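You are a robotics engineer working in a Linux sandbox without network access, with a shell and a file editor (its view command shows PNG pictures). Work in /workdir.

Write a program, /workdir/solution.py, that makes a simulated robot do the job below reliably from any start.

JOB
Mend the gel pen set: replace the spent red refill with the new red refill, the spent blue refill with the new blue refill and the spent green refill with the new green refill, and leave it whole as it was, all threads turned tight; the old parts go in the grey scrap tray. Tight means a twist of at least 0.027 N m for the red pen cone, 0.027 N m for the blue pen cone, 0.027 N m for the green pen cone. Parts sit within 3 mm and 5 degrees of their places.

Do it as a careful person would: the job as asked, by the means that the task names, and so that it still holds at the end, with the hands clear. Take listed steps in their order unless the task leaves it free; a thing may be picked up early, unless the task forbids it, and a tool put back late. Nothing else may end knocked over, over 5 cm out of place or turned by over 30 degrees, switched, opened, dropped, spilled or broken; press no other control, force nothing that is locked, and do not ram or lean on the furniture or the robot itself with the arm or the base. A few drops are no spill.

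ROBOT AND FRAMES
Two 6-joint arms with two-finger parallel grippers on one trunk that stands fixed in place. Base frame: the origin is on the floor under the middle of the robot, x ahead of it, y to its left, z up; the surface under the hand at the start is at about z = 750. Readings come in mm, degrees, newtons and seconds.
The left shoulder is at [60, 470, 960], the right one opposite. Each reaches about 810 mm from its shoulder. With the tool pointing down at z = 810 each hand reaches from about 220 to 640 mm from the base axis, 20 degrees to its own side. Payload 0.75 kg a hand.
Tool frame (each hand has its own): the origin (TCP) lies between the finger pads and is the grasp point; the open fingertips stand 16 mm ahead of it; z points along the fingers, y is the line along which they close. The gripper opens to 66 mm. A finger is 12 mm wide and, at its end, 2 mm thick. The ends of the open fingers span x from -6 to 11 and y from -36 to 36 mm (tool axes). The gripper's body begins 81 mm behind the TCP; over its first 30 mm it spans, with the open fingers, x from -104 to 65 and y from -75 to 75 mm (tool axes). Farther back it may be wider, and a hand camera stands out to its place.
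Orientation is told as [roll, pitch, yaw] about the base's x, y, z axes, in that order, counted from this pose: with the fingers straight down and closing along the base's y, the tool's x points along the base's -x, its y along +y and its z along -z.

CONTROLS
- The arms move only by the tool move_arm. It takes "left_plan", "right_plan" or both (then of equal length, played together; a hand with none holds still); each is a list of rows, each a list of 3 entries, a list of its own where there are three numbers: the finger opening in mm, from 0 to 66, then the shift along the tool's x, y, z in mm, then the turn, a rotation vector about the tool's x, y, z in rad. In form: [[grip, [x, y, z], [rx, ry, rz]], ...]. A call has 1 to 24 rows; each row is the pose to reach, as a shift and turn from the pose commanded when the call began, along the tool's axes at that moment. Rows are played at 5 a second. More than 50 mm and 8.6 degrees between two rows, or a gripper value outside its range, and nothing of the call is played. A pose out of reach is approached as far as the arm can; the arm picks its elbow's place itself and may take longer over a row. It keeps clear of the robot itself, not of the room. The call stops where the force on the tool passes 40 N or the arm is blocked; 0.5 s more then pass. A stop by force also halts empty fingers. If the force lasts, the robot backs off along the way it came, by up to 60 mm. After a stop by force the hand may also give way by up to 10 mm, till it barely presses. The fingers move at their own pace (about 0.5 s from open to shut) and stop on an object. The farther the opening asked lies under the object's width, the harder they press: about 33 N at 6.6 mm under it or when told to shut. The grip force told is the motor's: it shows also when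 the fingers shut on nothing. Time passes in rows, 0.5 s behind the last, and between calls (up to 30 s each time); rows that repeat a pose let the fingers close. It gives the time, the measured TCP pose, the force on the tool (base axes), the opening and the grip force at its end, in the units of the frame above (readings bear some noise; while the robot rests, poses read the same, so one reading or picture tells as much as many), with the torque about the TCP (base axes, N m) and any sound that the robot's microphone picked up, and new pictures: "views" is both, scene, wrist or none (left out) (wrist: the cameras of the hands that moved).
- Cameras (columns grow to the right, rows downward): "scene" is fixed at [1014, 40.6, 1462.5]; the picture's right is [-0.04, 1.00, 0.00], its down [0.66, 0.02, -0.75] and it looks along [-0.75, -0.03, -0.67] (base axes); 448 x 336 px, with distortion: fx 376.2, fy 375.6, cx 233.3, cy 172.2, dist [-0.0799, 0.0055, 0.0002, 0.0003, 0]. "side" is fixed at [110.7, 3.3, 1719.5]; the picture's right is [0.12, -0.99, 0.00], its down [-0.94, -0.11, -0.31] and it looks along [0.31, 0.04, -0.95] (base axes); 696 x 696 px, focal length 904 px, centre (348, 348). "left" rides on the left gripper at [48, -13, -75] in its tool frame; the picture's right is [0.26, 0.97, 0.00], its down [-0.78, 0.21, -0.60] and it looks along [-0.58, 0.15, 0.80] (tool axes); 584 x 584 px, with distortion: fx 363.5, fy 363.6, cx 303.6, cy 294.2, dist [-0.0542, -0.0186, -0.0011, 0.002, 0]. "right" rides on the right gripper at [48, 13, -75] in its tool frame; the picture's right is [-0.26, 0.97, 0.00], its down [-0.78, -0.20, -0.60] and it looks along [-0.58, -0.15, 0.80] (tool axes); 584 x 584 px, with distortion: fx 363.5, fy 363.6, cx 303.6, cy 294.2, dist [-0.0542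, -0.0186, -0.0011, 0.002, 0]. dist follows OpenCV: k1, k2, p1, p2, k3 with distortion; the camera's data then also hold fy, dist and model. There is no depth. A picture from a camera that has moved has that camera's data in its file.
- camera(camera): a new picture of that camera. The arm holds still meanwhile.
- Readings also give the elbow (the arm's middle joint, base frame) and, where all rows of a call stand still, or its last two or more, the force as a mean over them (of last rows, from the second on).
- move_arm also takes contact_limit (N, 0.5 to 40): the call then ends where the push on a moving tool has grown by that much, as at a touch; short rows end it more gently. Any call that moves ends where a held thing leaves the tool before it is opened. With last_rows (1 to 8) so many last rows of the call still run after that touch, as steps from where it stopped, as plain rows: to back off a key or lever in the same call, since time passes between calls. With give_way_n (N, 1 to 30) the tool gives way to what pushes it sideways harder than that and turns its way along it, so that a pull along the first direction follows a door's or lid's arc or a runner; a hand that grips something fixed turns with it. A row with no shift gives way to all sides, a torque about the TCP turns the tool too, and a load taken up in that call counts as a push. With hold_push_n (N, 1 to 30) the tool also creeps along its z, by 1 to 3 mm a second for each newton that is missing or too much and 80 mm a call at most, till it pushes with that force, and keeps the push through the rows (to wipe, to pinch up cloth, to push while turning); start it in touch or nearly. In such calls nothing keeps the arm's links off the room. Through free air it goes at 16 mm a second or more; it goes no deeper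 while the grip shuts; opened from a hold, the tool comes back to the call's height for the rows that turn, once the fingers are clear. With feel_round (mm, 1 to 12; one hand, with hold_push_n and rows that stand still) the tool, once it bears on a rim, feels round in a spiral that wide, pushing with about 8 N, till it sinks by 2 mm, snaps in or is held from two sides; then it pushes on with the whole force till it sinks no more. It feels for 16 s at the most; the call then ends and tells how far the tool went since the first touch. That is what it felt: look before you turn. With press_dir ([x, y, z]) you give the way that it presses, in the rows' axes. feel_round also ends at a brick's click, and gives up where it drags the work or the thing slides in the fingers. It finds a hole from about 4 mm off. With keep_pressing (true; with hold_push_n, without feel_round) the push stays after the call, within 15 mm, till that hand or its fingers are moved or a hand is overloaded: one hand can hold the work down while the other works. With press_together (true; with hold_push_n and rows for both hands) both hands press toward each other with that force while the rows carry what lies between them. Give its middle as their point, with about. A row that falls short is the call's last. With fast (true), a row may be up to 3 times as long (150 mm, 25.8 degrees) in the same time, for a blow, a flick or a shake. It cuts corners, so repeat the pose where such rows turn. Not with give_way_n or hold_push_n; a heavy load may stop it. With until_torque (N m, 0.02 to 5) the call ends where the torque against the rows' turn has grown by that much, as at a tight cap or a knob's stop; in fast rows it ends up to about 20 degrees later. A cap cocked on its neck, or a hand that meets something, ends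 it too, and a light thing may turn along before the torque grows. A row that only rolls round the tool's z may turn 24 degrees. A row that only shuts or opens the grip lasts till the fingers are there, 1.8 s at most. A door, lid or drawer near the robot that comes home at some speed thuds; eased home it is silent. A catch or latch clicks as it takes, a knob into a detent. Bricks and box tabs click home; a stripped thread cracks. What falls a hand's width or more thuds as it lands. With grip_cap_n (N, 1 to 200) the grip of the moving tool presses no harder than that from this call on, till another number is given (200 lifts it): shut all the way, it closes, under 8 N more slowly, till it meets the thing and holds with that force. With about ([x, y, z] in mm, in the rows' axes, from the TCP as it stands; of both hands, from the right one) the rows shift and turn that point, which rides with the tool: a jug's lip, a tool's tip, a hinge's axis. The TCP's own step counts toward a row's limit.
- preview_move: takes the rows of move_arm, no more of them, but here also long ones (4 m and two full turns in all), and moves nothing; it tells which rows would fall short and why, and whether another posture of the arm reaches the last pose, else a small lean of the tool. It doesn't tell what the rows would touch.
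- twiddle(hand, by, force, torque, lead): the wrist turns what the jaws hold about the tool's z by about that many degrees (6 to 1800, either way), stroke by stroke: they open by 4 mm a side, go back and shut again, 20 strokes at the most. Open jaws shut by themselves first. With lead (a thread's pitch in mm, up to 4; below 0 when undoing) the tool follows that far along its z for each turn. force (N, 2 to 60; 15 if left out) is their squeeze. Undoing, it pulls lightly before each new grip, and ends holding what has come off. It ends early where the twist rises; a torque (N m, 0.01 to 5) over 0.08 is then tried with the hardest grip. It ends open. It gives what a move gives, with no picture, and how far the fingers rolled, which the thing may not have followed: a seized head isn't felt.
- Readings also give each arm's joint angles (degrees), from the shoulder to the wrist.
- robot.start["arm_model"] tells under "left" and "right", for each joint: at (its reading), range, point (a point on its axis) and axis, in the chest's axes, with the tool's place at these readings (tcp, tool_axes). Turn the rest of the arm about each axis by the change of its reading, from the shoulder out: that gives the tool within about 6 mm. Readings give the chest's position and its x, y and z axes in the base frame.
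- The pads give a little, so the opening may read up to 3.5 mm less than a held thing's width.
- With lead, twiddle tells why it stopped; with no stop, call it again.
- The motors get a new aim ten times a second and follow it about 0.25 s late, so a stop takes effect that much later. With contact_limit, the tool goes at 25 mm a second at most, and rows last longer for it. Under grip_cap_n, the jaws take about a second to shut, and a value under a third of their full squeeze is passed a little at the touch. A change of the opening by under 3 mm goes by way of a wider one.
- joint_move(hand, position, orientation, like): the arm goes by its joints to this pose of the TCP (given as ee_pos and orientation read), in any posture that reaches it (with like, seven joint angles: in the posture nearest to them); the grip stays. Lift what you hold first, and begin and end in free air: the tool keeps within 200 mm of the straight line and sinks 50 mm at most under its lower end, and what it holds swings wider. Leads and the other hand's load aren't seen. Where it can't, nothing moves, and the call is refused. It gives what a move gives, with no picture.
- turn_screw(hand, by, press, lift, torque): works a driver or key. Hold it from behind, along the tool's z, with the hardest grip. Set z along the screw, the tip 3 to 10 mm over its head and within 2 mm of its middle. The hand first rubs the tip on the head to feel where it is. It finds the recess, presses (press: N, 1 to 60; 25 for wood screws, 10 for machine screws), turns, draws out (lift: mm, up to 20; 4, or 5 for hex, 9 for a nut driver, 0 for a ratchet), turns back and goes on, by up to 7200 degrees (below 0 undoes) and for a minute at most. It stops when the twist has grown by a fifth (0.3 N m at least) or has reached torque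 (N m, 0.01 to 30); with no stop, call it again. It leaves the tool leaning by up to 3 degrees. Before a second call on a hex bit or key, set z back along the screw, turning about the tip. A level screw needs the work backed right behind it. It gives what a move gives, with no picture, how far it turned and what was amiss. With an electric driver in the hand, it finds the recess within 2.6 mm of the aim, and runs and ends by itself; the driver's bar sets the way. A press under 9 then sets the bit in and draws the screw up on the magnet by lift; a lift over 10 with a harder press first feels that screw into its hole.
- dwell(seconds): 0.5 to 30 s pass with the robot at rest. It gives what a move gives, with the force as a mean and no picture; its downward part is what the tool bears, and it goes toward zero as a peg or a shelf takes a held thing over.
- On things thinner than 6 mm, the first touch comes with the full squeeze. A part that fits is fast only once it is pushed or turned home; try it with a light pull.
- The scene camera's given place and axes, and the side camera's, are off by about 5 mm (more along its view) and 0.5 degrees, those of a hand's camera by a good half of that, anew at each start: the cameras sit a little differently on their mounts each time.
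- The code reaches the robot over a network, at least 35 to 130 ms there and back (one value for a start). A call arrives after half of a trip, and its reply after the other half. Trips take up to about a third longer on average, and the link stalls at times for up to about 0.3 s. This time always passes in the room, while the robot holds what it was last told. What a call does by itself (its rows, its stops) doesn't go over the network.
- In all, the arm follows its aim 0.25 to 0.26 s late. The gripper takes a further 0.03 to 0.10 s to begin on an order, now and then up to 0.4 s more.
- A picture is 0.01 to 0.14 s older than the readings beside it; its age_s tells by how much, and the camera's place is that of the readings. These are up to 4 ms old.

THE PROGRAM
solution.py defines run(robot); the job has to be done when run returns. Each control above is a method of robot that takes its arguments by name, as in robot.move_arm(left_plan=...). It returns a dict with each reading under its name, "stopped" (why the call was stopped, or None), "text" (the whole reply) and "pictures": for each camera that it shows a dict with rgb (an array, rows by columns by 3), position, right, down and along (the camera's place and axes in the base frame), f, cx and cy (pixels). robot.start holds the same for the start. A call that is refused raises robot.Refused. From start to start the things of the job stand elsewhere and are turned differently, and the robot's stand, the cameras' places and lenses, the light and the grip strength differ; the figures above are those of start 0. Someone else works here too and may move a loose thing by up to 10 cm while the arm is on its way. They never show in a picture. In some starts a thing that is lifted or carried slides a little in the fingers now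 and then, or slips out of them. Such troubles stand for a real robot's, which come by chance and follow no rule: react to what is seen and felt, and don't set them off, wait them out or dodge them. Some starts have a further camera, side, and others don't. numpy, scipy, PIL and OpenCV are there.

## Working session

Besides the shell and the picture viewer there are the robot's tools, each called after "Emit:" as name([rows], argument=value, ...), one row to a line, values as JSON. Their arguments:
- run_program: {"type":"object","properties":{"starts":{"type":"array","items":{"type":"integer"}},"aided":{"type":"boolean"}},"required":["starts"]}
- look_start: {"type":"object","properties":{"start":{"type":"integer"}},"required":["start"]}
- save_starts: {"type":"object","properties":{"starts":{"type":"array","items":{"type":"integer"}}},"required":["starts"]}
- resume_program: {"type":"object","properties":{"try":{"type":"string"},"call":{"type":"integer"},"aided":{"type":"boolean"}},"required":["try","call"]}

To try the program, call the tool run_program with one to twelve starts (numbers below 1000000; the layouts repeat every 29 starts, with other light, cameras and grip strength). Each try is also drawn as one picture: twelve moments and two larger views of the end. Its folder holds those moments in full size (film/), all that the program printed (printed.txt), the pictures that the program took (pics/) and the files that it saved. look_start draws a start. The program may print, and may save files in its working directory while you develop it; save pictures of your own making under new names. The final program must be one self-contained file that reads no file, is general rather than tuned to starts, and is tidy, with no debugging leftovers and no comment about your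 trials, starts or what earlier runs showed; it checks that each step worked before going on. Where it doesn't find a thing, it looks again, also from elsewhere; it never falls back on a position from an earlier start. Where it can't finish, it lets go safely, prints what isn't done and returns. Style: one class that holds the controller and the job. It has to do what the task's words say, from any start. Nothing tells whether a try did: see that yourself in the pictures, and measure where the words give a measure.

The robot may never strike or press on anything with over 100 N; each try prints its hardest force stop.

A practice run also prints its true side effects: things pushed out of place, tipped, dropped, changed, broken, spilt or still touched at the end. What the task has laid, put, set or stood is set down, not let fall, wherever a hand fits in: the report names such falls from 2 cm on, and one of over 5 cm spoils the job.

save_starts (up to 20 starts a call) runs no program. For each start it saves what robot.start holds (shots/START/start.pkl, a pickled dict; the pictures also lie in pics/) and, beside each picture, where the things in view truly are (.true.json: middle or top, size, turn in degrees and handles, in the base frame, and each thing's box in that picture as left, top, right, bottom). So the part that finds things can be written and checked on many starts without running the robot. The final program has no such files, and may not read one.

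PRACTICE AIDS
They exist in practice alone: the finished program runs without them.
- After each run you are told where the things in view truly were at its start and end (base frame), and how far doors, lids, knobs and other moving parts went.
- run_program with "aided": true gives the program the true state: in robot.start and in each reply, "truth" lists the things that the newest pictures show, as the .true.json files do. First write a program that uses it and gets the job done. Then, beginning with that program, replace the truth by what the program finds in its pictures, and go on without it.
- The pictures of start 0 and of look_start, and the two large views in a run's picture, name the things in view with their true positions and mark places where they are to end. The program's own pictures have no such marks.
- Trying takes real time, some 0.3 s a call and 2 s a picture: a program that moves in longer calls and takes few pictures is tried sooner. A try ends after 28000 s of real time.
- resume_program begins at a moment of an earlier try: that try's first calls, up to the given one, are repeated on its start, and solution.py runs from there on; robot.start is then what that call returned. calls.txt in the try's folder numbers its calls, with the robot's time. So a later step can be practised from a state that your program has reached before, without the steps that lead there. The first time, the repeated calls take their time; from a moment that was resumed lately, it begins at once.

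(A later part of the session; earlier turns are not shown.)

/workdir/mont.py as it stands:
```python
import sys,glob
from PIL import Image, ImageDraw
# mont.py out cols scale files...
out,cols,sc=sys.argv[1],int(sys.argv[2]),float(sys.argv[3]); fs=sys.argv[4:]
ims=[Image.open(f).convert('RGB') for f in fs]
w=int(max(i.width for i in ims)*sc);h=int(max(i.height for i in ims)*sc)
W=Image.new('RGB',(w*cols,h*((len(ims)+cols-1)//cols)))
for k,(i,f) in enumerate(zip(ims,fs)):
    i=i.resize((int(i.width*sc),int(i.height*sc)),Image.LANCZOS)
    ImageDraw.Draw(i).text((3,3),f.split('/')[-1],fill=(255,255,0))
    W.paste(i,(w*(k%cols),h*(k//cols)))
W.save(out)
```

```bash
cd /workdir; cat > core.py <<'E'
import cv2
import numpy as np
from scipy.spatial.transform import Rotation

COLOURS = ("red", "blue", "green")
CHANNEL = {"red": 0, "green": 1, "blue": 2}
HANDS = ("left", "right")
EX, EY, EZ = np.eye(3)
DOWN = np.diag([-1.0, 1.0, -1.0])
SHOULDER = {"left": np.array([60.0, 470.0, 960.0]), "right": np.array([60.0, -470.0, 960.0])}
UPPER_ARM, FOREARM, WRIST = np.array([59.55, 0.0, 300.0]), 300.0, 199.7
LAG_UP = np.radians([0.18, 0.28, 0.42, 0.2, 0.1, 0.15])
LAG_DOWN = np.radians([0.15, 1.15, 0.25, 0.2, 0.35, 0.25])
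HOLE = {"red": 70.0, "blue": 0.0, "green": -70.0}


def turn(vector):
    return Rotation.from_rotvec(vector).as_matrix()


def turn_of(matrix):
    return Rotation.from_matrix(matrix).as_rotvec()


def unit(v):
    return v / np.linalg.norm(v)


def skew(v):
    return np.array([[0, -v[2], v[1]], [v[2], 0, -v[0]], [-v[1], v[0], 0.0]])


def tool_axes(azimuth, tilt=0.0, roll=0.0):
    """Tool axes leaning by tilt from straight down toward azimuth, then rolled about the tool (degrees)."""
    return turn(EZ * np.radians(azimuth)) @ turn(-EY * np.radians(tilt)) @ DOWN @ turn(EZ * np.radians(roll))


def forward(hand, q):
    """Tool axes, tool place, and the joints' twists (velocity at the origin, spin) for joint angles q."""
    R, p, twists = np.eye(3), SHOULDER[hand], []
    for angle, axis, link in zip(q, (EZ, EY, EY, EZ, EY, EZ), (0 * EZ, UPPER_ARM, FOREARM * EZ, 0 * EZ, 0 * EZ, WRIST * EZ)):
        w = R @ axis
        twists.append(np.r_[skew(p) @ w, w])
        k = skew(axis)
        R = R @ (np.eye(3) + np.sin(angle) * k + (1 - np.cos(angle)) * k @ k)
        p = p + R @ link
    return R, p, np.array(twists).T


def inverse(hand, R, p, near):
    """Joint angles nearest to near for a tool pose; the arm is stretched toward a pose that is too far."""
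    w = p - R[:, 2] * WRIST - SHOULDER[hand]
    upper, offset = np.linalg.norm(UPPER_ARM), np.arctan2(UPPER_ARM[0], UPPER_ARM[2])
    bend = np.arccos(np.clip((w @ w - upper ** 2 - FOREARM ** 2) / (2 * upper * FOREARM), -1, 1))
    lean = np.arctan2(np.hypot(w[0], w[1]), w[2]) - np.arctan2(FOREARM * np.sin(bend), upper + FOREARM * np.cos(bend))
    arm = [np.arctan2(w[1], w[0]), lean - offset, bend + offset]
    M = (turn(EZ * arm[0]) @ turn(EY * (lean + bend))).T @ R
    options = []
    for s in (1, -1):
        q = np.r_[arm, np.arctan2(s * M[1, 2], s * M[0, 2]), s * np.arccos(np.clip(M[2, 2], -1, 1)), np.arctan2(s * M[2, 1], -s * M[2, 0])]
        options.append(near + (q - near + np.pi) % (2 * np.pi) - np.pi)
    return min(options, key=lambda q: np.abs(q - near).sum())


def tint(rgb, colour):
    k = CHANNEL[colour]
    return (rgb[..., k] - np.maximum(rgb[..., (k + 1) % 3], rgb[..., (k + 2) % 3])) / (rgb.max(-1) + 8.0)


def pixels(view, X):
    z = np.maximum(X[:, 2], 1e-3)
    x, y = X[:, 0] / z, X[:, 1] / z
    k1, k2, p1, p2, k3 = view["dist"]
    r2 = np.minimum(x * x + y * y, 2.0)
    k = 1 + k1 * r2 + k2 * r2 ** 2 + k3 * r2 ** 3
    return np.c_[x * k + 2 * p1 * x * y + p2 * (r2 + 2 * x * x), y * k + p1 * (r2 + 2 * y * y) + 2 * p2 * x * y] * view["f"] + view["c"]


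def rays(view, u):
    K = np.array([[view["f"][0], 0, view["c"][0]], [0, view["f"][1], view["c"][1]], [0, 0, 1]])
    n = cv2.undistortPointsIter(np.array(u, float).reshape(-1, 1, 2), K, view["dist"], None, None, (3, 30, 1e-7)).reshape(-1, 2)
    return np.c_[n, np.ones(len(n))]


def sample(image, u):
    return cv2.remap(image, u[..., 0].astype(np.float32), u[..., 1].astype(np.float32), cv2.INTER_LINEAR, borderMode=cv2.BORDER_REPLICATE)


def sides(eye, z0, r0, z1, r1, n):
    """Outline samples (point, tangent, outward) on both sides of a cone frustum about z, as seen from eye."""
    slope = (r1 - r0) / (z1 - z0)
    c = (r0 + slope * (eye[2] - z0)) / max(np.hypot(eye[0], eye[1]), 1e-6)
    if abs(c) > 0.9:
        return np.zeros((0, 9))
    k, rows = (np.arange(n) + 0.5) / n, []
    for a in np.arctan2(eye[1], eye[0]) + np.arccos(c) * np.array([1, -1]):
        e = np.array([np.cos(a), np.sin(a), 0])
        rows.append(np.c_[np.outer(r0 + (r1 - r0) * k, e) + np.outer(z0 + (z1 - z0) * k, EZ), np.tile(e * slope + EZ, (n, 1)), np.tile(e, (n, 1))])
    return np.vstack(rows)


def rim(eye, z, r, out, n, free=False):
    """Outline samples on the circle that ends a coloured stretch; out is +1 at its top, -1 at its foot, 0 for a flat ring."""
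    half, k = np.arccos(min(r / max(np.hypot(eye[0], eye[1]), 1e-6), 1.0)), np.linspace(-1, 1, n)
    if out == 0:
        a = k * np.pi * (1 - 1 / n)
    elif free and (eye[2] - z) * out > 0:
        a = np.pi + k * (np.pi - half) * 0.8
    else:
        a = k * half * 0.7
    a = a + np.arctan2(eye[1], eye[0])
    e = np.c_[np.cos(a), np.sin(a), 0 * a]
    return np.c_[e * r + z * EZ, -e[:, 1], e[:, 0], 0 * a, e if out == 0 else np.tile(out * EZ, (n, 1))]


def finger_outline(opening):
    rows = []
    for side in (1, -1):
        mirror, base = np.array([1.0, side, 1.0]), EY * opening / 2
        for a, b, out, n in (([6.8, 0, 15.9], [1.0, 0, 15.9], -EY, 8), ([-1.9, 0.3, 13.0], [-11.4, 2.85, -14.0], -EY, 14),
                             ([9.3, 3.75, 13.7], [11.7, 8.8, 1.8], EX + 0.3 * EZ, 12)):
            a, b = (a + base) * mirror, (b + base) * mirror
            rows.append(np.c_[np.linspace(a, b, n), np.tile(unit(b - a), (n, 1)), np.tile(out * mirror, (n, 1))])
    return np.vstack(rows)


def find_edges(view, u, normal, colour, reach):
    """Offsets along the normals (pixels) of the nearest edges that lead out of a colour (None: out of black)."""
    span = int(np.ceil(reach.max()))
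    s = np.arange(-span - 3, span + 3.01, 0.5)
    line, along = u[:, None] + s[None, :, None] * normal[:, None], np.c_[-normal[:, 1], normal[:, 0]][:, None]
    rgb = sum(sample(view["rgb"], line + k * along) for k in (-1, 0, 1)) / 3
    if colour is None:
        level = -np.log(rgb.max(-1) + 15) / 2
        step = level[:, 4:-8] - level[:, 8:-4]
    else:
        level = tint(rgb, colour)
        step = (level[:, 4:-8] - level[:, 8:-4]) * (level[:, 2:-10] > {"red": 0.5, "green": 0.22, "blue": 0.3}[colour])
    away = np.abs(s[6:-6]) / reach[:, None]
    step = step * (away <= 1)
    k, i = (step * (1 - 0.4 * away)).argmax(1), np.arange(len(u))
    window = rgb[i[:, None], k[:, None] + np.arange(13)]
    inside, outside = window[:, :2].mean(1), window[:, -2:].mean(1)
    if colour is None:
        window, telling = window - inside[:, None], outside - inside
    else:
        inside = inside / np.linalg.norm(inside, axis=1)[:, None].clip(1e-6)
        telling = outside - inside * (inside * outside).sum(1)[:, None]
    contrast = (telling ** 2).sum(1)
    share = np.clip((window * telling[:, None]).sum(2) / contrast[:, None].clip(1e-6), 0, 1)
    offset = s[k + 6] + 3 - 0.5 * (share[:, 1:-1].sum(1) + 0.5 * (share[:, 0] + share[:, -1]))
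    return offset, (step[i, k] > 0.12) & (contrast > 12 ** 2)


class Core:
    def __init__(self, robot):
        self.robot = robot
        self.nodes, self.cov = {}, np.zeros((0, 0))
        self.arm = {}
        for h in HANDS:
            a = np.radians(robot.start[h + "_joint angles"])[[0, 1, 3, 4, 5, 6]]
            self.arm[h] = dict(q=a * ([-1, 1, 1, -1, 1, -1] if h == "left" else 1), grip=66.0, bias=np.zeros(6), way=np.zeros(6), cap=None)
            self.add(h, None, None, None, np.radians([0.5, 0.5, 0.7, 1.5, 1.5, 3.0]))
        self.read(robot.start)
        for h in HANDS:
            self.arm[h]["aim"] = self.arm[h]["q"].copy()
        for name, picture in robot.start["pictures"].items():
            U, _, Vt = np.linalg.svd(np.array([picture["right"], picture["down"], picture["along"]], float).T)
            R, p = U @ Vt, np.array(picture["position"], float)
            if name in HANDS:
                Rh, ph = self.pose(name)
                self.add(name + " camera", name, Rh.T @ R, Rh.T @ (p - ph), self.spread(3.0, 0.3))
            else:
                self.add(name + " camera", None, R, p, self.spread(6.0, 0.5))

    # estimate
    @staticmethod
    def spread(mm, degrees):
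        return np.r_[np.broadcast_to(mm, 3), np.radians(np.broadcast_to(degrees, 3))]

    def add(self, name, parent, R, p, sigma):
        if name not in self.nodes:
            n = len(self.cov)
            self.nodes[name] = dict(at=slice(n, n + 6), dq=np.zeros(6))
            self.cov = np.pad(self.cov, (0, 6))
        node = self.nodes[name]
        node.update(parent=parent, R=R, p=p)
        self.cov[node["at"], :] = self.cov[:, node["at"]] = 0
        self.loosen(name, sigma)

    def loosen(self, name, sigma):
        at = self.nodes[name]["at"]
        self.cov[at, at] += np.diag(np.square(sigma))

    def attach(self, name, parent, sigma):
        R, p = self.relative(name, parent)
        self.add(name, parent, R, p, sigma)

    def locate(self, name):
        """Axes, place and state-to-twist matrix of a node. Its errors are shifts and turns along its own axes."""
        if name is None:
            return np.eye(3), np.zeros(3), np.zeros((6, len(self.cov)))
        node = self.nodes[name]
        R, p, J = self.locate(node["parent"])
        if name in HANDS:
            R, p, J[:, node["at"]] = forward(name, self.arm[name]["q"] + node["dq"])
        else:
            R, p = R @ node["R"], p + R @ node["p"]
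            J[:, node["at"]] = np.block([[R, skew(p) @ R], [0 * R, R]])
        return R, p, J

    def pose(self, name):
        return self.locate(name)[:2]

    def point(self, name, z):
        R, p = self.pose(name)
        return p + R[:, 2] * z

    def relative(self, name, frame):
        (R, p), (Rf, pf) = self.pose(name), self.pose(frame)
        return Rf.T @ R, Rf.T @ (p - pf)

    def shift_state(self, prior, x):
        for name, old in prior.items():
            node, d = self.nodes[name], x[old["at"]]
            if name in HANDS:
                node["dq"] = old["dq"] + d
            else:
                node["R"], node["p"] = old["R"] @ turn(d[3:]), old["p"] + old["R"] @ d[:3]

    def outline(self, name, eye):
        """(colour, samples) of the outline of a node, in its own frame, for a camera at eye."""
        if name in HANDS:
            return [(None, finger_outline(self.arm[name]["width"]))]
        if name == "stand":
            return [(c, rim(eye - y * EY, 0, 12.8, 0, 28) + np.r_[y * EY, np.zeros(6)]) for c, y in HOLE.items()]
        colour, kind = name.split()
        if kind == "barrel":
            rows = [sides(eye, 80.6, 5.37, 110.7, 5.37, 10), rim(eye, 80.6, 5.37, -1, 7), rim(eye, 110.7, 5.37, 1, 7)]
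        elif kind == "cap":
            rows = [sides(eye, 31, 5.7, 36, 5.7, 4), rim(eye, 31, 5.7, -1, 7), rim(eye, 37, 5.2, 1, 9, True)]
        return [(colour, np.vstack(rows))]

    def measure(self, view, name, cov, limit):
        """Compare one node's outline with a picture: state rows, offsets in pixels, and which were found."""
        (Rc, pc, Jc), (R, p, J) = self.locate(view["camera"]), self.locate(name)
        out = []
        for colour, samples in self.outline(name, R.T @ (pc - p)):
            world = samples[:, :3] @ R.T + p
            X, M = (world - pc) @ Rc, R.T @ Rc
            u = pixels(view, X)
            keep = (X[:, 2] > 20) & (np.abs(X[:, :2]).max(1) < 1.1 * X[:, 2]) & (u > 4).all(1) & (u < np.array(view["rgb"].shape[1::-1]) - 5).all(1)
            if not keep.any():
                continue
            world, X, u, samples = world[keep], X[keep], u[keep], samples[keep]
            along, outward = (pixels(view, X + 0.05 * samples[:, k:k + 3] @ M) - u for k in (3, 6))
            normal = np.c_[along[:, 1], -along[:, 0]]
            normal *= (np.sign((normal * outward).sum(1)) / np.linalg.norm(normal, axis=1).clip(1e-9))[:, None]
            g = np.stack([((pixels(view, X + 0.01 * e) - u) * normal).sum(1) * 100 for e in Rc], 1)
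            rows = np.c_[g, np.cross(world, g)] @ (J - Jc)
            reach = np.clip(3 * np.sqrt(((rows @ cov) * rows).sum(1).clip(0)), 2.5, limit)
            offset, found = find_edges(view, u, normal, colour, reach)
            out.append((rows, offset, found, u))
        if not out:
            return np.zeros((0, len(cov))), np.zeros(0), np.zeros(0, bool), np.zeros((0, 2))
        return [np.concatenate(part) for part in zip(*out)]

    def fit(self, sights):
        """Refine the estimate from (view, names) pairs; tell for each name how many outline samples agree."""
        prior, x, n = {name: dict(node) for name, node in self.nodes.items()}, np.zeros(len(self.cov)), len(self.cov)
        for limit in (30, 20, 12, 7, 4, 2.5, 2.5):
            seen = [(view, name, self.measure(view, name, self.cov, limit)) for view, names in sights for name in names]
            rows = np.vstack([m[0][m[2]] for _, _, m in seen])
            offsets = np.concatenate([m[1][m[2]] for _, _, m in seen]) + rows @ x
            for scale in np.array([1, 0.5, 0.3, 0.2, 0.2]) * limit:
                weight = 1 / (1 + ((offsets - rows @ x) / scale) ** 2) ** 2 / max(0.8, limit / 6) ** 2
                gain = np.linalg.solve(np.eye(n) + self.cov @ (rows.T * weight) @ rows, self.cov)
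                x = gain @ (rows.T @ (weight * offsets))
            self.shift_state(prior, x)
        self.cov = (gain + gain.T) / 2
        self.seen = seen
        agree = {}
        for _, name, (_, offset, found, _) in seen:
            agree[name] = agree.get(name, 0) + int((found & (np.abs(offset) < 1.0)).sum())
        return agree

    def view(self, camera, reply=None):
        picture = (reply or self.read(self.robot.camera(camera=camera)))["pictures"][camera]
        return dict(camera=camera + " camera", rgb=np.asarray(picture["rgb"], np.float32), dist=np.array(picture.get("dist", [0] * 5), float),
                    f=np.array([picture["f"], picture.get("fy", picture["f"])]), c=np.array([picture["cx"], picture["cy"]]))

    # arms
    def read(self, reply):
        self.reply = reply
        for h in HANDS:
            if h + "_ee_pos" in reply:
                arm = self.arm[h]
                R = Rotation.from_euler("xyz", reply[h + "_orientation"], degrees=True).as_matrix() @ DOWN
                q = inverse(h, R, np.array(reply[h + "_ee_pos"], float), arm["q"])
                moved = np.abs(q - arm["q"]).max()
                self.loosen(h, np.radians([0.3, 0.3, 0.4, 0.7, 0.7, 0.7]) * np.sqrt(min(0.01 + moved, 1.0)))
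                arm.update(q=q, width=reply[h + "_width"], force=np.array(reply[h + "_force"]))
        return reply

    def play(self, hand, aims, grip=None, hold=1, **options):
        """Command a list of joint angles, a row each."""
        arm = self.arm[hand]
        arm["grip"] = arm["grip"] if grip is None else float(grip)
        aims = list(aims) + [aims[-1] if len(aims) else arm["aim"]] * hold
        while aims:
            R0, p0, _ = forward(hand, arm["aim"])
            chunk, aims = aims[:24], aims[24:]
            rows = [[arm["grip"], (R0.T @ (p - p0)).tolist(), turn_of(R0.T @ R).tolist()] for R, p, _ in (forward(hand, q) for q in chunk)]
            arm["aim"] = chunk[-1]
            self.read(self.robot.move_arm(**{hand + "_plan": rows}, **options))
        return self.reply

    def follow(self, hand, path, learn=True, **options):
        """Lead the joints along a path of angles as read, commanding ahead of each by its friction."""
        arm = self.arm[hand]
        aims, last, lag = [], arm["q"], arm["aim"] - arm["q"]
        start, moved = last, np.zeros(6, bool)
        for q in path:
            going = np.abs(q - last) > np.radians(0.03)
            arm["way"] = np.where(going, np.sign(q - last), arm["way"])
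            lag = np.where(going, np.where(q > last, LAG_UP, -LAG_DOWN) + arm["bias"], lag)
            last, moved = np.where(going, q, last), moved | going
            aims.append(last + lag)
        self.play(hand, aims, **options)
        if learn:
            sure = np.abs(arm["q"] - start) > np.radians(0.1)
            arm["bias"] += 0.5 * (last - arm["q"]) * (moved & sure)

    def move(self, hand, R, p, step=25.0, **options):
        arm, dq = self.arm[hand], self.nodes[hand]["dq"]
        R0, p0 = self.pose(hand)
        spin = turn_of(R @ R0.T)
        n = int(max(np.linalg.norm(p - p0) / step, np.degrees(np.linalg.norm(spin)) / 6.5)) + 1
        path, q = [], arm["q"] + dq
        for k in np.arange(1, n + 1) / n:
            q = inverse(hand, turn(spin * k) @ R0, p0 + (p - p0) * k, q)
            path.append(q - dq)
        self.follow(hand, path, **options)

    def trim(self, hand, point, goal, tolerance=0.4, tries=4):
        """Bring a point that rides with the tool to goal, mainly with the joints that stick least."""
        R, p = self.pose(hand)
        local = R.T @ (point - p)
        for _ in range(tries):
            R, p, twists = forward(hand, self.arm[hand]["q"] + self.nodes[hand]["dq"])
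            at = p + R @ local
            if np.linalg.norm(goal - at) < tolerance:
                break
            J, ease = twists[:3] - skew(at) @ twists[3:], np.array([0.25, 0.3, 0.1, 1.0, 1.0, 0.0]) ** 2
            step = ease * (J.T @ np.linalg.solve((J * ease) @ J.T + np.eye(3), goal - at))
            self.follow(hand, [self.arm[hand]["q"] + step], learn=False)
E
cat > dbg.py <<'E'
import numpy as np, cv2, pickle, time
from PIL import Image
from core import *
np.set_printoptions(precision=2,suppress=True,linewidth=200)
class Dbg:
    nfit=0
    def fit(s,sights):
        a=super().fit(sights); s.nfit+=1
        for view,_ in sights:
            im=cv2.resize(view['rgb'].astype(np.uint8),None,fx=2,fy=2,interpolation=cv2.INTER_CUBIC)
            for v,name,(rows,off,found,u) in s.seen:
                if v is view:
                    for uu,o,f in zip(u,off,found): cv2.circle(im,tuple(np.int32(uu*2+1)),1,(255,255,0) if f and abs(o)<1 else (0,255,255),-1)
            Image.fromarray(im).save(f"fit{s.nfit:03d}_{view['camera'].split()[0]}.jpg",quality=88)
        print(f'  fit{s.nfit:03d}',a,{h:np.degrees(s.nodes[h]['dq']).round(2).tolist() for h in HANDS if any(h in v['camera'] for v,_ in sights)})
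        s.tr()
        return a
    def tr(s,*keys):
        for t in s.reply.get('truth') or []:
            if any(k in t['name'] for k in keys): print('   TRUE',t['name'],t.get('centre',t.get('top')),'yaw',t['yaw'],'tilt',t.get('tilt'),t.get('foot_top_z'))
    def show(s,h,tag=''):
        a=s.arm[h];r=s.reply;R,p=s.pose(h)
        print(f"{tag:9s}{h[0]} t{r['t']:6.1f} p",p,'z',R[:,2],'lag',np.degrees(a['aim']-a['q']),'F',a['force'],'w',a['width'],r.get(h+'_grip_force'),r['stopped'] or '',
              {k:v for k,v in r.items() if k not in s.robot.start and 'allow' not in k and 'mean' not in k} or '')
    def play(s,h,*a,**k):
        r=super().play(h,*a,**k); s.show(h); return r
E
cat > solution.py <<'E'
import sys; sys.path.insert(0,'/workdir')
from dbg import *
class X(Dbg,Core): pass
def run(robot):
    s=X(robot); sp=s.spread
    s.add('stand',None,np.eye(3),np.array([460.,30,804]),sp(0,0))
    for c,y in HOLE.items():
        s.add(c+' barrel','stand',np.eye(3),np.array([0,y,-37.]),sp([.1,.1,.1],[.3,.3,0]))
        s.add(c+' cap',c+' barrel',np.eye(3),111*EZ,sp(0,0))
    things=['stand']+[c+k for c in COLOURS for k in(' barrel',' cap')]
    def look(*hs): return s.fit([(s.view(h),things+([h] if s.arm[h]['width']>60 else [])) for h in hs])
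    s.move('left',tool_axes(-20,10),np.array([380.,150,980])); look('left')
    s.move('right',tool_axes(30,30),np.array([380.,-50,940])); look('right')
    print(s.nodes['left camera']['p'],s.nodes['right camera']['p'])
    R=tool_axes(30,72); G=np.array([460,100,858.])-R[:,2]*6-R[:,0]*2
    s.move('left',tool_axes(-90),np.array([460.,170,980]))
    s.move('right',R,G-R[:,2]*70,grip=26); look('right')
    s.move('right',R,G-R[:,2]*30); look('right')
    s.move('right',R,G,step=8); look('right'); s.trim('right',s.pose('right')[1],G); look('right')
    s.play('right',[],grip=0,hold=4); look('right'); s.tr('red pen','stand')
    R=tool_axes(-90); G=np.array([460,100,912.])
    s.move('left',R,G+EZ*45,grip=26); look('left'); s.move('left',R,G+EZ*25); look('left')
    s.move('left',R,G,step=8); look('left'); s.trim('left',s.pose('left')[1],G); look('left','right')
    s.play('left',[],grip=0,hold=4); look('left','right'); s.tr('red pen','stand')
    for k in range(1,9):
        s.move('left',R,G+EZ*4*k,learn=False); s.view('right'); s.tr('red pen','stand')
    s.move('left',R,G+EZ*60); s.view('left'); s.view('right')
    pickle.dump((s.nodes,s.cov,s.arm),open('state.pkl','wb'))
E
cat > last.sh <<'E'
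ls -d /workdir/runs/* | tail -${1:-1} | head -1
E
chmod +x last.sh
```

```text
(no output)
```

Emit:
run_program(starts=[0], aided=true)

```text
start 0: the program ran to its end; ended at 40 s after 52 calls; force stops 0; side effects: gel red is still touched; gel red cap is still touched; picture: runs/008_start0/film.png
truly, at the start (base frame, mm): red pen barrel middle [460.0, 100.0, 827.0], turned -90.0 degrees; new red refill middle [400.0, 200.0, 823.0], turned -90.0 degrees; blue pen barrel middle [460.0, 30.0, 827.0], turned -90.0 degrees; new blue refill middle [400.0, 300.0, 823.0], turned -90.0 degrees; green pen barrel middle [460.0, -40.0, 827.0], turned -90.0 degrees; new green refill middle [400.0, 250.0, 823.0], turned -90.0 degrees; red pen cone middle [460.0, 100.0, 890.0], turned -90.0 degrees; red pen cap middle [460.0, 99.0, 897.0], turned -90.0 degrees; blue pen cone middle [460.0, 30.0, 890.0], turned -90.0 degrees; blue pen cap middle [460.0, 29.0, 897.0], turned -90.0 degrees; green pen cone middle [460.0, -40.0, 890.0], turned -90.0 degrees; green pen cap middle [460.0, -41.0, 897.0], turned -90.0 degrees; spent red refill middle [460.0, 100.0, 839.0], turned -90.0 degrees; spent blue refill middle [460.0, 30.0, 839.0], turned -90.0 degrees; spent green refill middle [460.0, -40.0, 839.0], turned -90.0 degrees; grey scrap tray top [390.0, -205.0, 763.0], turned -90.0 degrees
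truly, at the end (base frame, mm): red pen barrel middle [461.0, 101.0, 837.0], turned -88.0 degrees; new red refill middle [400.0, 200.0, 823.0], turned -90.0 degrees; blue pen barrel middle [460.0, 30.0, 827.0], turned -90.0 degrees; new blue refill middle [400.0, 300.0, 823.0], turned -90.0 degrees; green pen barrel middle [460.0, -40.0, 827.0], turned -90.0 degrees; new green refill middle [400.0, 250.0, 823.0], turned -90.0 degrees; red pen cone middle [460.0, 102.0, 899.0], turned -88.0 degrees; red pen cap middle [459.0, 97.0, 960.0], turned -89.0 degrees; blue pen cone middle [460.0, 30.0, 890.0], turned -90.0 degrees; blue pen cap middle [460.0, 29.0, 897.0], turned -90.0 degrees; green pen cone middle [460.0, -40.0, 890.0], turned -90.0 degrees; green pen cap middle [460.0, -41.0, 897.0], turned -90.0 degrees; spent red refill middle [460.0, 102.0, 848.0], turned -88.0 degrees; spent blue refill middle [460.0, 30.0, 839.0], turned -90.0 degrees; spent green refill middle [460.0, -40.0, 839.0], turned -90.0 degrees; grey scrap tray top [390.0, -205.0, 763.0], turned -90.0 degrees
5.0]
   TRUE red pen cone [461.0, 101.0, 897.0] yaw -89.0 tilt 0 [887.0, 906.0]
   TRUE red pen cap [461.0, 100.0, 904.0] yaw -89.0 tilt 0 [885.0, 922.0]
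         l t  33.2 p [461.13 102.04 922.61] z [-0.    0.01 -1.  ] lag [-0.42 -1.66  0.61 -0.07 -0.53 -0.29] F [ 4.9 -3.2 -2.7] w 10.7 32.9  {'heard': 'pop'}
   TRUE red pen barrel [461.0, 101.0, 836.0] yaw -89.0 tilt 1 [776.0, 897.0]
   TRUE red pen cone [461.0, 102.0, 899.0] yaw -89.0 tilt 1 [889.0, 908.0]
   TRUE red pen cap [461.0, 100.0, 912.0] yaw -89.0 tilt 0 [893.0, 930.0]
         l t  34.3 p [460.82 102.15 925.71] z [-0.01  0.01 -1.  ] lag [-0.43 -1.66  0.43 -0.4  -0.42  0.1 ] F [ 0.9  1.5 -4.8] w 10.7 33.0  
   TRUE red pen barrel [461.0, 101.0, 836.0] yaw -89.0 tilt 1 [776.0, 897.0]
   TRUE red pen cone [461.0, 102.0, 899.0] yaw -89.0 tilt 1 [889.0, 908.0]
   TRUE red pen cap [461.0, 100.0, 915.0] yaw -89.0 tilt 0 [896.0, 934.0]
         l t  35.5 p [460.31 101.26 931.  ] z [-0.01  0.   -1.  ] lag [-0.35 -1.63  0.63 -0.33 -0.58  0.19] F [-0.2  0.9 -4.1] w 10.7 33.1  
   TRUE red pen barrel [461.0, 101.0, 837.0] yaw -89.0 tilt 1 [776.0, 897.0]
   TRUE red pen cone [461.0, 102.0, 899.0] yaw -89.0 tilt 1 [889.0, 909.0]
   TRUE red pen cap [460.0, 99.0, 920.0] yaw -89.0 tilt 0 [902.0, 939.0]
         l t  36.6 p [460.01 101.16 931.71] z [-0.01  0.   -1.  ] lag [-0.33 -1.61 -0.03  0.07  0.07  0.22] F [ 4.1 -3.  -3.9] w 10.7 33.2  
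   TRUE red pen barrel [461.0, 101.0, 837.0] yaw -89.0 tilt 1 [776.0, 897.0]
   TRUE red pen cone [461.0, 102.0, 899.0] yaw -89.0 tilt 1 [889.0, 909.0]
   TRUE red pen cap [460.0, 99.0, 921.0] yaw -89.0 tilt 0 [902.0, 939.0]
         l t  37.7 p [459.41 100.67 935.91] z [-0.01  0.   -1.  ] lag [-0.24 -1.56 -0.08  0.07  0.07  0.11] F [ 1.8 -1.2 -5.7] w 10.7 32.5  
   TRUE red pen barrel [461.0, 101.0, 837.0] yaw -88.0 tilt 1 [776.0, 897.0]
   TRUE red pen cone [461.0, 102.0, 899.0] yaw -88.0 tilt 1 [890.0, 909.0]
   TRUE red pen cap [460.0, 98.0, 925.0] yaw -89.0 tilt 0 [907.0, 944.0]
         l t  38.8 p [459.59 100.28 941.01] z [-0.  0. -1.] lag [-0.23 -1.52  0.05  0.07  0.04  0.15] F [ 0.6  0.8 -4.2] w 10.7 33.4  
   TRUE red pen barrel [461.0, 101.0, 837.0] yaw -88.0 tilt 1 [776.0, 897.0]
   TRUE red pen cone [461.0, 102.0, 899.0] yaw -88.0 tilt 1 [890.0, 909.0]
   TRUE red pen cap [460.0, 98.0, 930.0] yaw -89.0 tilt 0 [912.0, 949.0]
         l t  40.1 p [458.89  99.45 971.4 ] z [-0.  0. -1.] lag [-0.04 -0.02  0.38 -0.14 -0.3   0.12] F [-11.5  12.3  -4.1] w 10.7 33.2
```

```bash
cd /workdir; D=$(./last.sh); head -52 $D/printed.txt | sed "s/'//g; s/ barrel/B/g; s/ cap/C/g" | cut -c1-190; ls $D; python3 mont.py m.png 4 0.33 $(ls $D/fit*.jpg | head -12)
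```

```text
         l t   1.6 p [379.1 149.2 980.3] z [ 0.17 -0.06 -0.98] lag [ 0.15  0.41  0.25 -0.16 -0.15  0.38] F [-1.4  1.3  3.9] w 65.8 0.0  
  fit001 {stand: 24, redB: 27, redC: 20, blueB: 0, blueC: 0, greenB: 0, greenC: 0, left: 68} {left: [-0.28, -0.09, -0.01, 1.1, 0.31, 2.5]}
         r t   4.2 p [380.1 -49.6 940.3] z [ 0.44  0.25 -0.86] lag [ 0.09  0.32  0.31  0.21 -0.11 -0.21] F [1.6 0.4 3.5] w 66.1 0.0  
  fit002 {stand: 74, redB: 0, redC: 6, blueB: 30, blueC: 22, greenB: 30, greenC: 22, right: 67} {right: [0.18, -0.05, -0.11, 0.41, -0.8, -2.29]}
[ 49.45 -16.16 -75.22] [ 50.4   10.89 -76.31]
         l t   7.4 p [461.24 170.61 979.48] z [-0.01  0.   -1.  ] lag [ 0.13 -0.08  0.28  0.17 -0.31  0.16] F [-9.7  6.7 -2.8] w 65.8 0.1  
         r t   9.7 p [398.07  64.02 883.05] z [ 0.82  0.47 -0.31] lag [ 0.14  0.31 -0.21 -0.49  0.35  0.69] F [-2.7 -8.6  4.4] w 26.1 0.0  
  fit003 {stand: 51, redB: 28, redC: 12, blueB: 28, blueC: 0, greenB: 0, greenC: 0} {right: [0.14, -0.09, -0.11, 0.74, -0.62, -2.73]}
         r t  11.1 p [433.16  81.91 870.31] z [ 0.83  0.47 -0.31] lag [ 0.04  0.2  -0.15  0.06 -0.12  0.22] F [-4.4 -8.9  3.1] w 26.1 0.1  
  fit004 {stand: 38, redB: 18, redC: 10, blueB: 15, blueC: 7, greenB: 0, greenC: 0} {right: [0.17, -0.09, -0.06, 0.88, -0.52, -2.82]}
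         r t  12.8 p [455.82  96.92 861.25] z [ 0.82  0.47 -0.31] lag [-0.09  0.22 -0.12 -0.47 -0.24  0.6 ] F [ -5.3 -10.1   4. ] w 26.1 0.1  
  fit005 {stand: 25, redB: 18, redC: 7, blueB: 4, blueC: 0, greenB: 0, greenC: 0} {right: [0.17, -0.12, -0.04, 0.9, -0.48, -2.85]}
         r t  14.0 p [455.36  98.77 862.65] z [ 0.82  0.48 -0.31] lag [-0.09  0.18 -0.05  0.29 -0.14 -0.01] F [-3.9 -5.4  4. ] w 26.1 0.1  
         r t  15.0 p [456.17  97.07 860.93] z [ 0.83  0.47 -0.31] lag [ 0.28  0.09 -0.01 -0.06  0.11  0.15] F [-4.2 -9.2  4. ] w 26.1 0.1  
         r t  16.0 p [455.75  96.98 860.52] z [ 0.83  0.47 -0.31] lag [ 0.22 -1.31  0.11 -0.76  0.17  0.95] F [ 1.8  2.2 -3.9] w 26.1 0.1  
         r t  17.0 p [455.75  97.19 861.03] z [ 0.83  0.47 -0.31] lag [ 0.22 -1.24  0.16 -0.85  0.2   1.05] F [ 1.5  1.7 -3.9] w 26.1 0.0  
  fit006 {stand: 25, redB: 18, redC: 7, blueB: 4, blueC: 0, greenB: 0, greenC: 0} {right: [0.16, -0.13, -0.04, 0.92, -0.48, -2.88]}
         r t  18.8 p [455.33  97.55 861.97] z [ 0.83  0.47 -0.31] lag [ 0.17 -1.14  0.06 -0.53  0.21  0.39] F [1.1 2.3 0.4] w 9.7 32.7  
  fit007 {stand: 21, redB: 17, redC: 2, blueB: 4, blueC: 0, greenB: 0, greenC: 0} {right: [0.14, -0.09, -0.09, 0.92, -0.46, -2.9]}
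   TRUE red penB [460.0, 100.0, 828.0] yaw -89.0 tilt 0 [768.0, 889.0]
   TRUE red pen cone [460.0, 100.0, 891.0] yaw -89.0 tilt 0 [881.0, 900.0]
   TRUE red penC [460.0, 99.0, 898.0] yaw -89.0 tilt 0 [879.0, 916.0]
         l t  20.4 p [460.43  99.18 957.23] z [ 0. -0. -1.] lag [-0.09  0.01  0.23  0.14 -0.05 -0.25] F [-11.4  10.2  -3.4] w 25.9 0.0  
  fit008 {stand: 38, redB: 15, redC: 18, blueB: 31, blueC: 24, greenB: 23, greenC: 24} {left: [-0.2, 0.36, -0.58, 0.9, 0.39, 2.66]}
         l t  21.7 p [461.02  99.52 934.97] z [-0.01  0.   -1.  ] lag [-0.16 -2.03  1.61  0.19 -0.97 -0.28] F [ 13.5 -12.6   1.4] w 25.9 0.1  
  fit009 {stand: 33, redB: 15, redC: 16, blueB: 30, blueC: 24, greenB: 20, greenC: 24} {left: [-0.18, 0.4, -0.53, 0.9, 0.46, 2.7]}
         l t  23.3 p [462.07 102.79 909.95] z [ 0.  0. -1.] lag [-0.33 -1.42  0.92 -0.12 -0.51 -0.44] F [12.6 -9.   0.5] w 25.9 0.0  
  fit010 {stand: 33, redB: 8, redC: 6, blueB: 30, blueC: 24, greenB: 14, greenC: 24} {left: [-0.25, 0.35, -0.54, 0.92, 0.46, 2.62]}
         l t  24.5 p [461.06 101.57 909.96] z [-0. -0. -1.] lag [-0.43 -1.5   0.73 -0.32 -0.45 -0.74] F [10.4 -7.5  0. ] w 25.9 0.1  
         l t  25.5 p [461.06 101.57 910.16] z [-0.   -0.01 -1.  ] lag [-0.3  -1.52  0.63 -0.69 -0.36 -0.78] F [ 5.6 -2.8 -2.3] w 25.9 0.1  
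         l t  26.5 p [461.06 101.57 910.46] z [-0.   -0.01 -1.  ] lag [-0.28 -1.57  0.68 -0.76 -0.41 -0.78] F [ 2.8 -0.3 -4.6] w 25.9 0.1  
         l t  27.5 p [461.25 100.47 910.54] z [-0.   -0.02 -1.  ] lag [-0.33 -1.44  0.5  -0.4  -0.22 -0.69] F [ 14.5 -10.9   1.4] w 25.9 0.0  
  fit011 {stand: 48, redB: 10, redC: 2, blueB: 34, blueC: 24, greenB: 14, greenC: 24} {left: [-0.24, 0.34, -0.57, 0.93, 0.49, 2.66], right: [0.21, -0.13, 0.0, 0.92, -0.33, -3.03]}
         l t  29.6 p [461.35 100.56 911.22] z [-0.   -0.02 -1.  ] lag [-0.36 -1.36  0.44 -0.33 -0.18 -0.62] F [11.5 -8.9  0.3] w 10.7 33.1  
  fit012 {stand: 36, redB: 7, redC: 2, blueB: 8, blueC: 14, greenB: 0, greenC: 3} {left: [-0.23, 0.35, -0.57, 0.93, 0.48, 2.67], right: [0.23, -0.15, 0.02, 0.93, -0.3, -3.12]}
   TRUE red penB [461.0, 100.0, 831.0] yaw -89.0 tilt 1 [770.0, 892.0]
   TRUE red pen cone [461.0, 100.0, 893.0] yaw -89.0 tilt 1 [884.0, 903.0]
   TRUE red penC [461.0, 98.0, 900.0] yaw -89.0 tilt 1 [882.0, 919.0]
         l t  31.0 p [460.94 101.81 913.68] z [-0. -0. -1.] lag [-0.55  0.15 -0.26  0.36  0.38 -0.8 ] F [-9.7  8.8 -3.4] w 10.7 33.2  
   TRUE red penB [460.0, 101.0, 833.0] yaw -89.0 tilt 0 [773.0, 894.0]
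   TRUE red pen cone [461.0, 101.0, 896.0] yaw -89.0 tilt 0 [886.0, 905.0]
   TRUE red penC [461.0, 99.0, 903.0] yaw -89.0 tilt 1 [884.0, 921.0]
         l t  32.1 p [460.75 102.21 914.39] z [-0.  0. -1.] lag [-0.49  0.07 -0.58  0.14  0.66 -0.91] F [-10.2   9.5  -6.6] w 10.7 33.0  
   TRUE red penB [460.0, 101.0, 834.0] yaw -89.0 tilt 0 [774.0, 895.0]
   TRUE red pen cone [461.0, 101.0, 897.0] yaw -89.0 tilt 0 [887.0, 906.0]
   TRUE red penC [461.0, 100.0, 904.0] yaw -89.0 tilt 0 [885.0, 922.0]
         l t  33.2 p [461.13 102.04 922.61] z [-0.    0.01 -1.  ] lag [-0.42 -1.66  0.61 -0.07 -0.53 -0.29] F [ 4.9 -3.2 -2.7] w 10.7 32.9  {heard: pop}
   TRUE red penB [461.0, 101.0, 836.0] yaw -89.0 tilt 1 [776.0, 897.0]
   TRUE red pen cone [461.0, 102.0, 899.0] yaw -89.0 tilt 1 [889.0, 908.0]
   TRUE red penC [461.0, 100.0, 912.0] yaw -89.0 tilt 0 [893.0, 930.0]
         l t  34.3 p [460.82 102.15 925.71] z [-0.01  0.01 -1.  ] lag [-0.43 -1.66  0.43 -0.4  -0.42  0.1 ] F [ 0.9  1.5 -4.8] w 10.7 33.0  
   TRUE red penB [461.0, 101.0, 836.0] yaw -89.0 tilt 1 [776.0, 897.0]
calls.txt
film
film.png
fit001_left.jpg
fit002_right.jpg
fit003_right.jpg
fit004_right.jpg
fit005_right.jpg
fit006_right.jpg
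fit007_right.jpg
fit008_left.jpg
fit009_left.jpg
fit010_left.jpg
fit011_left.jpg
fit011_right.jpg
fit012_left.jpg
fit012_right.jpg
pics
printed.txt
solution.py
state.pkl
```

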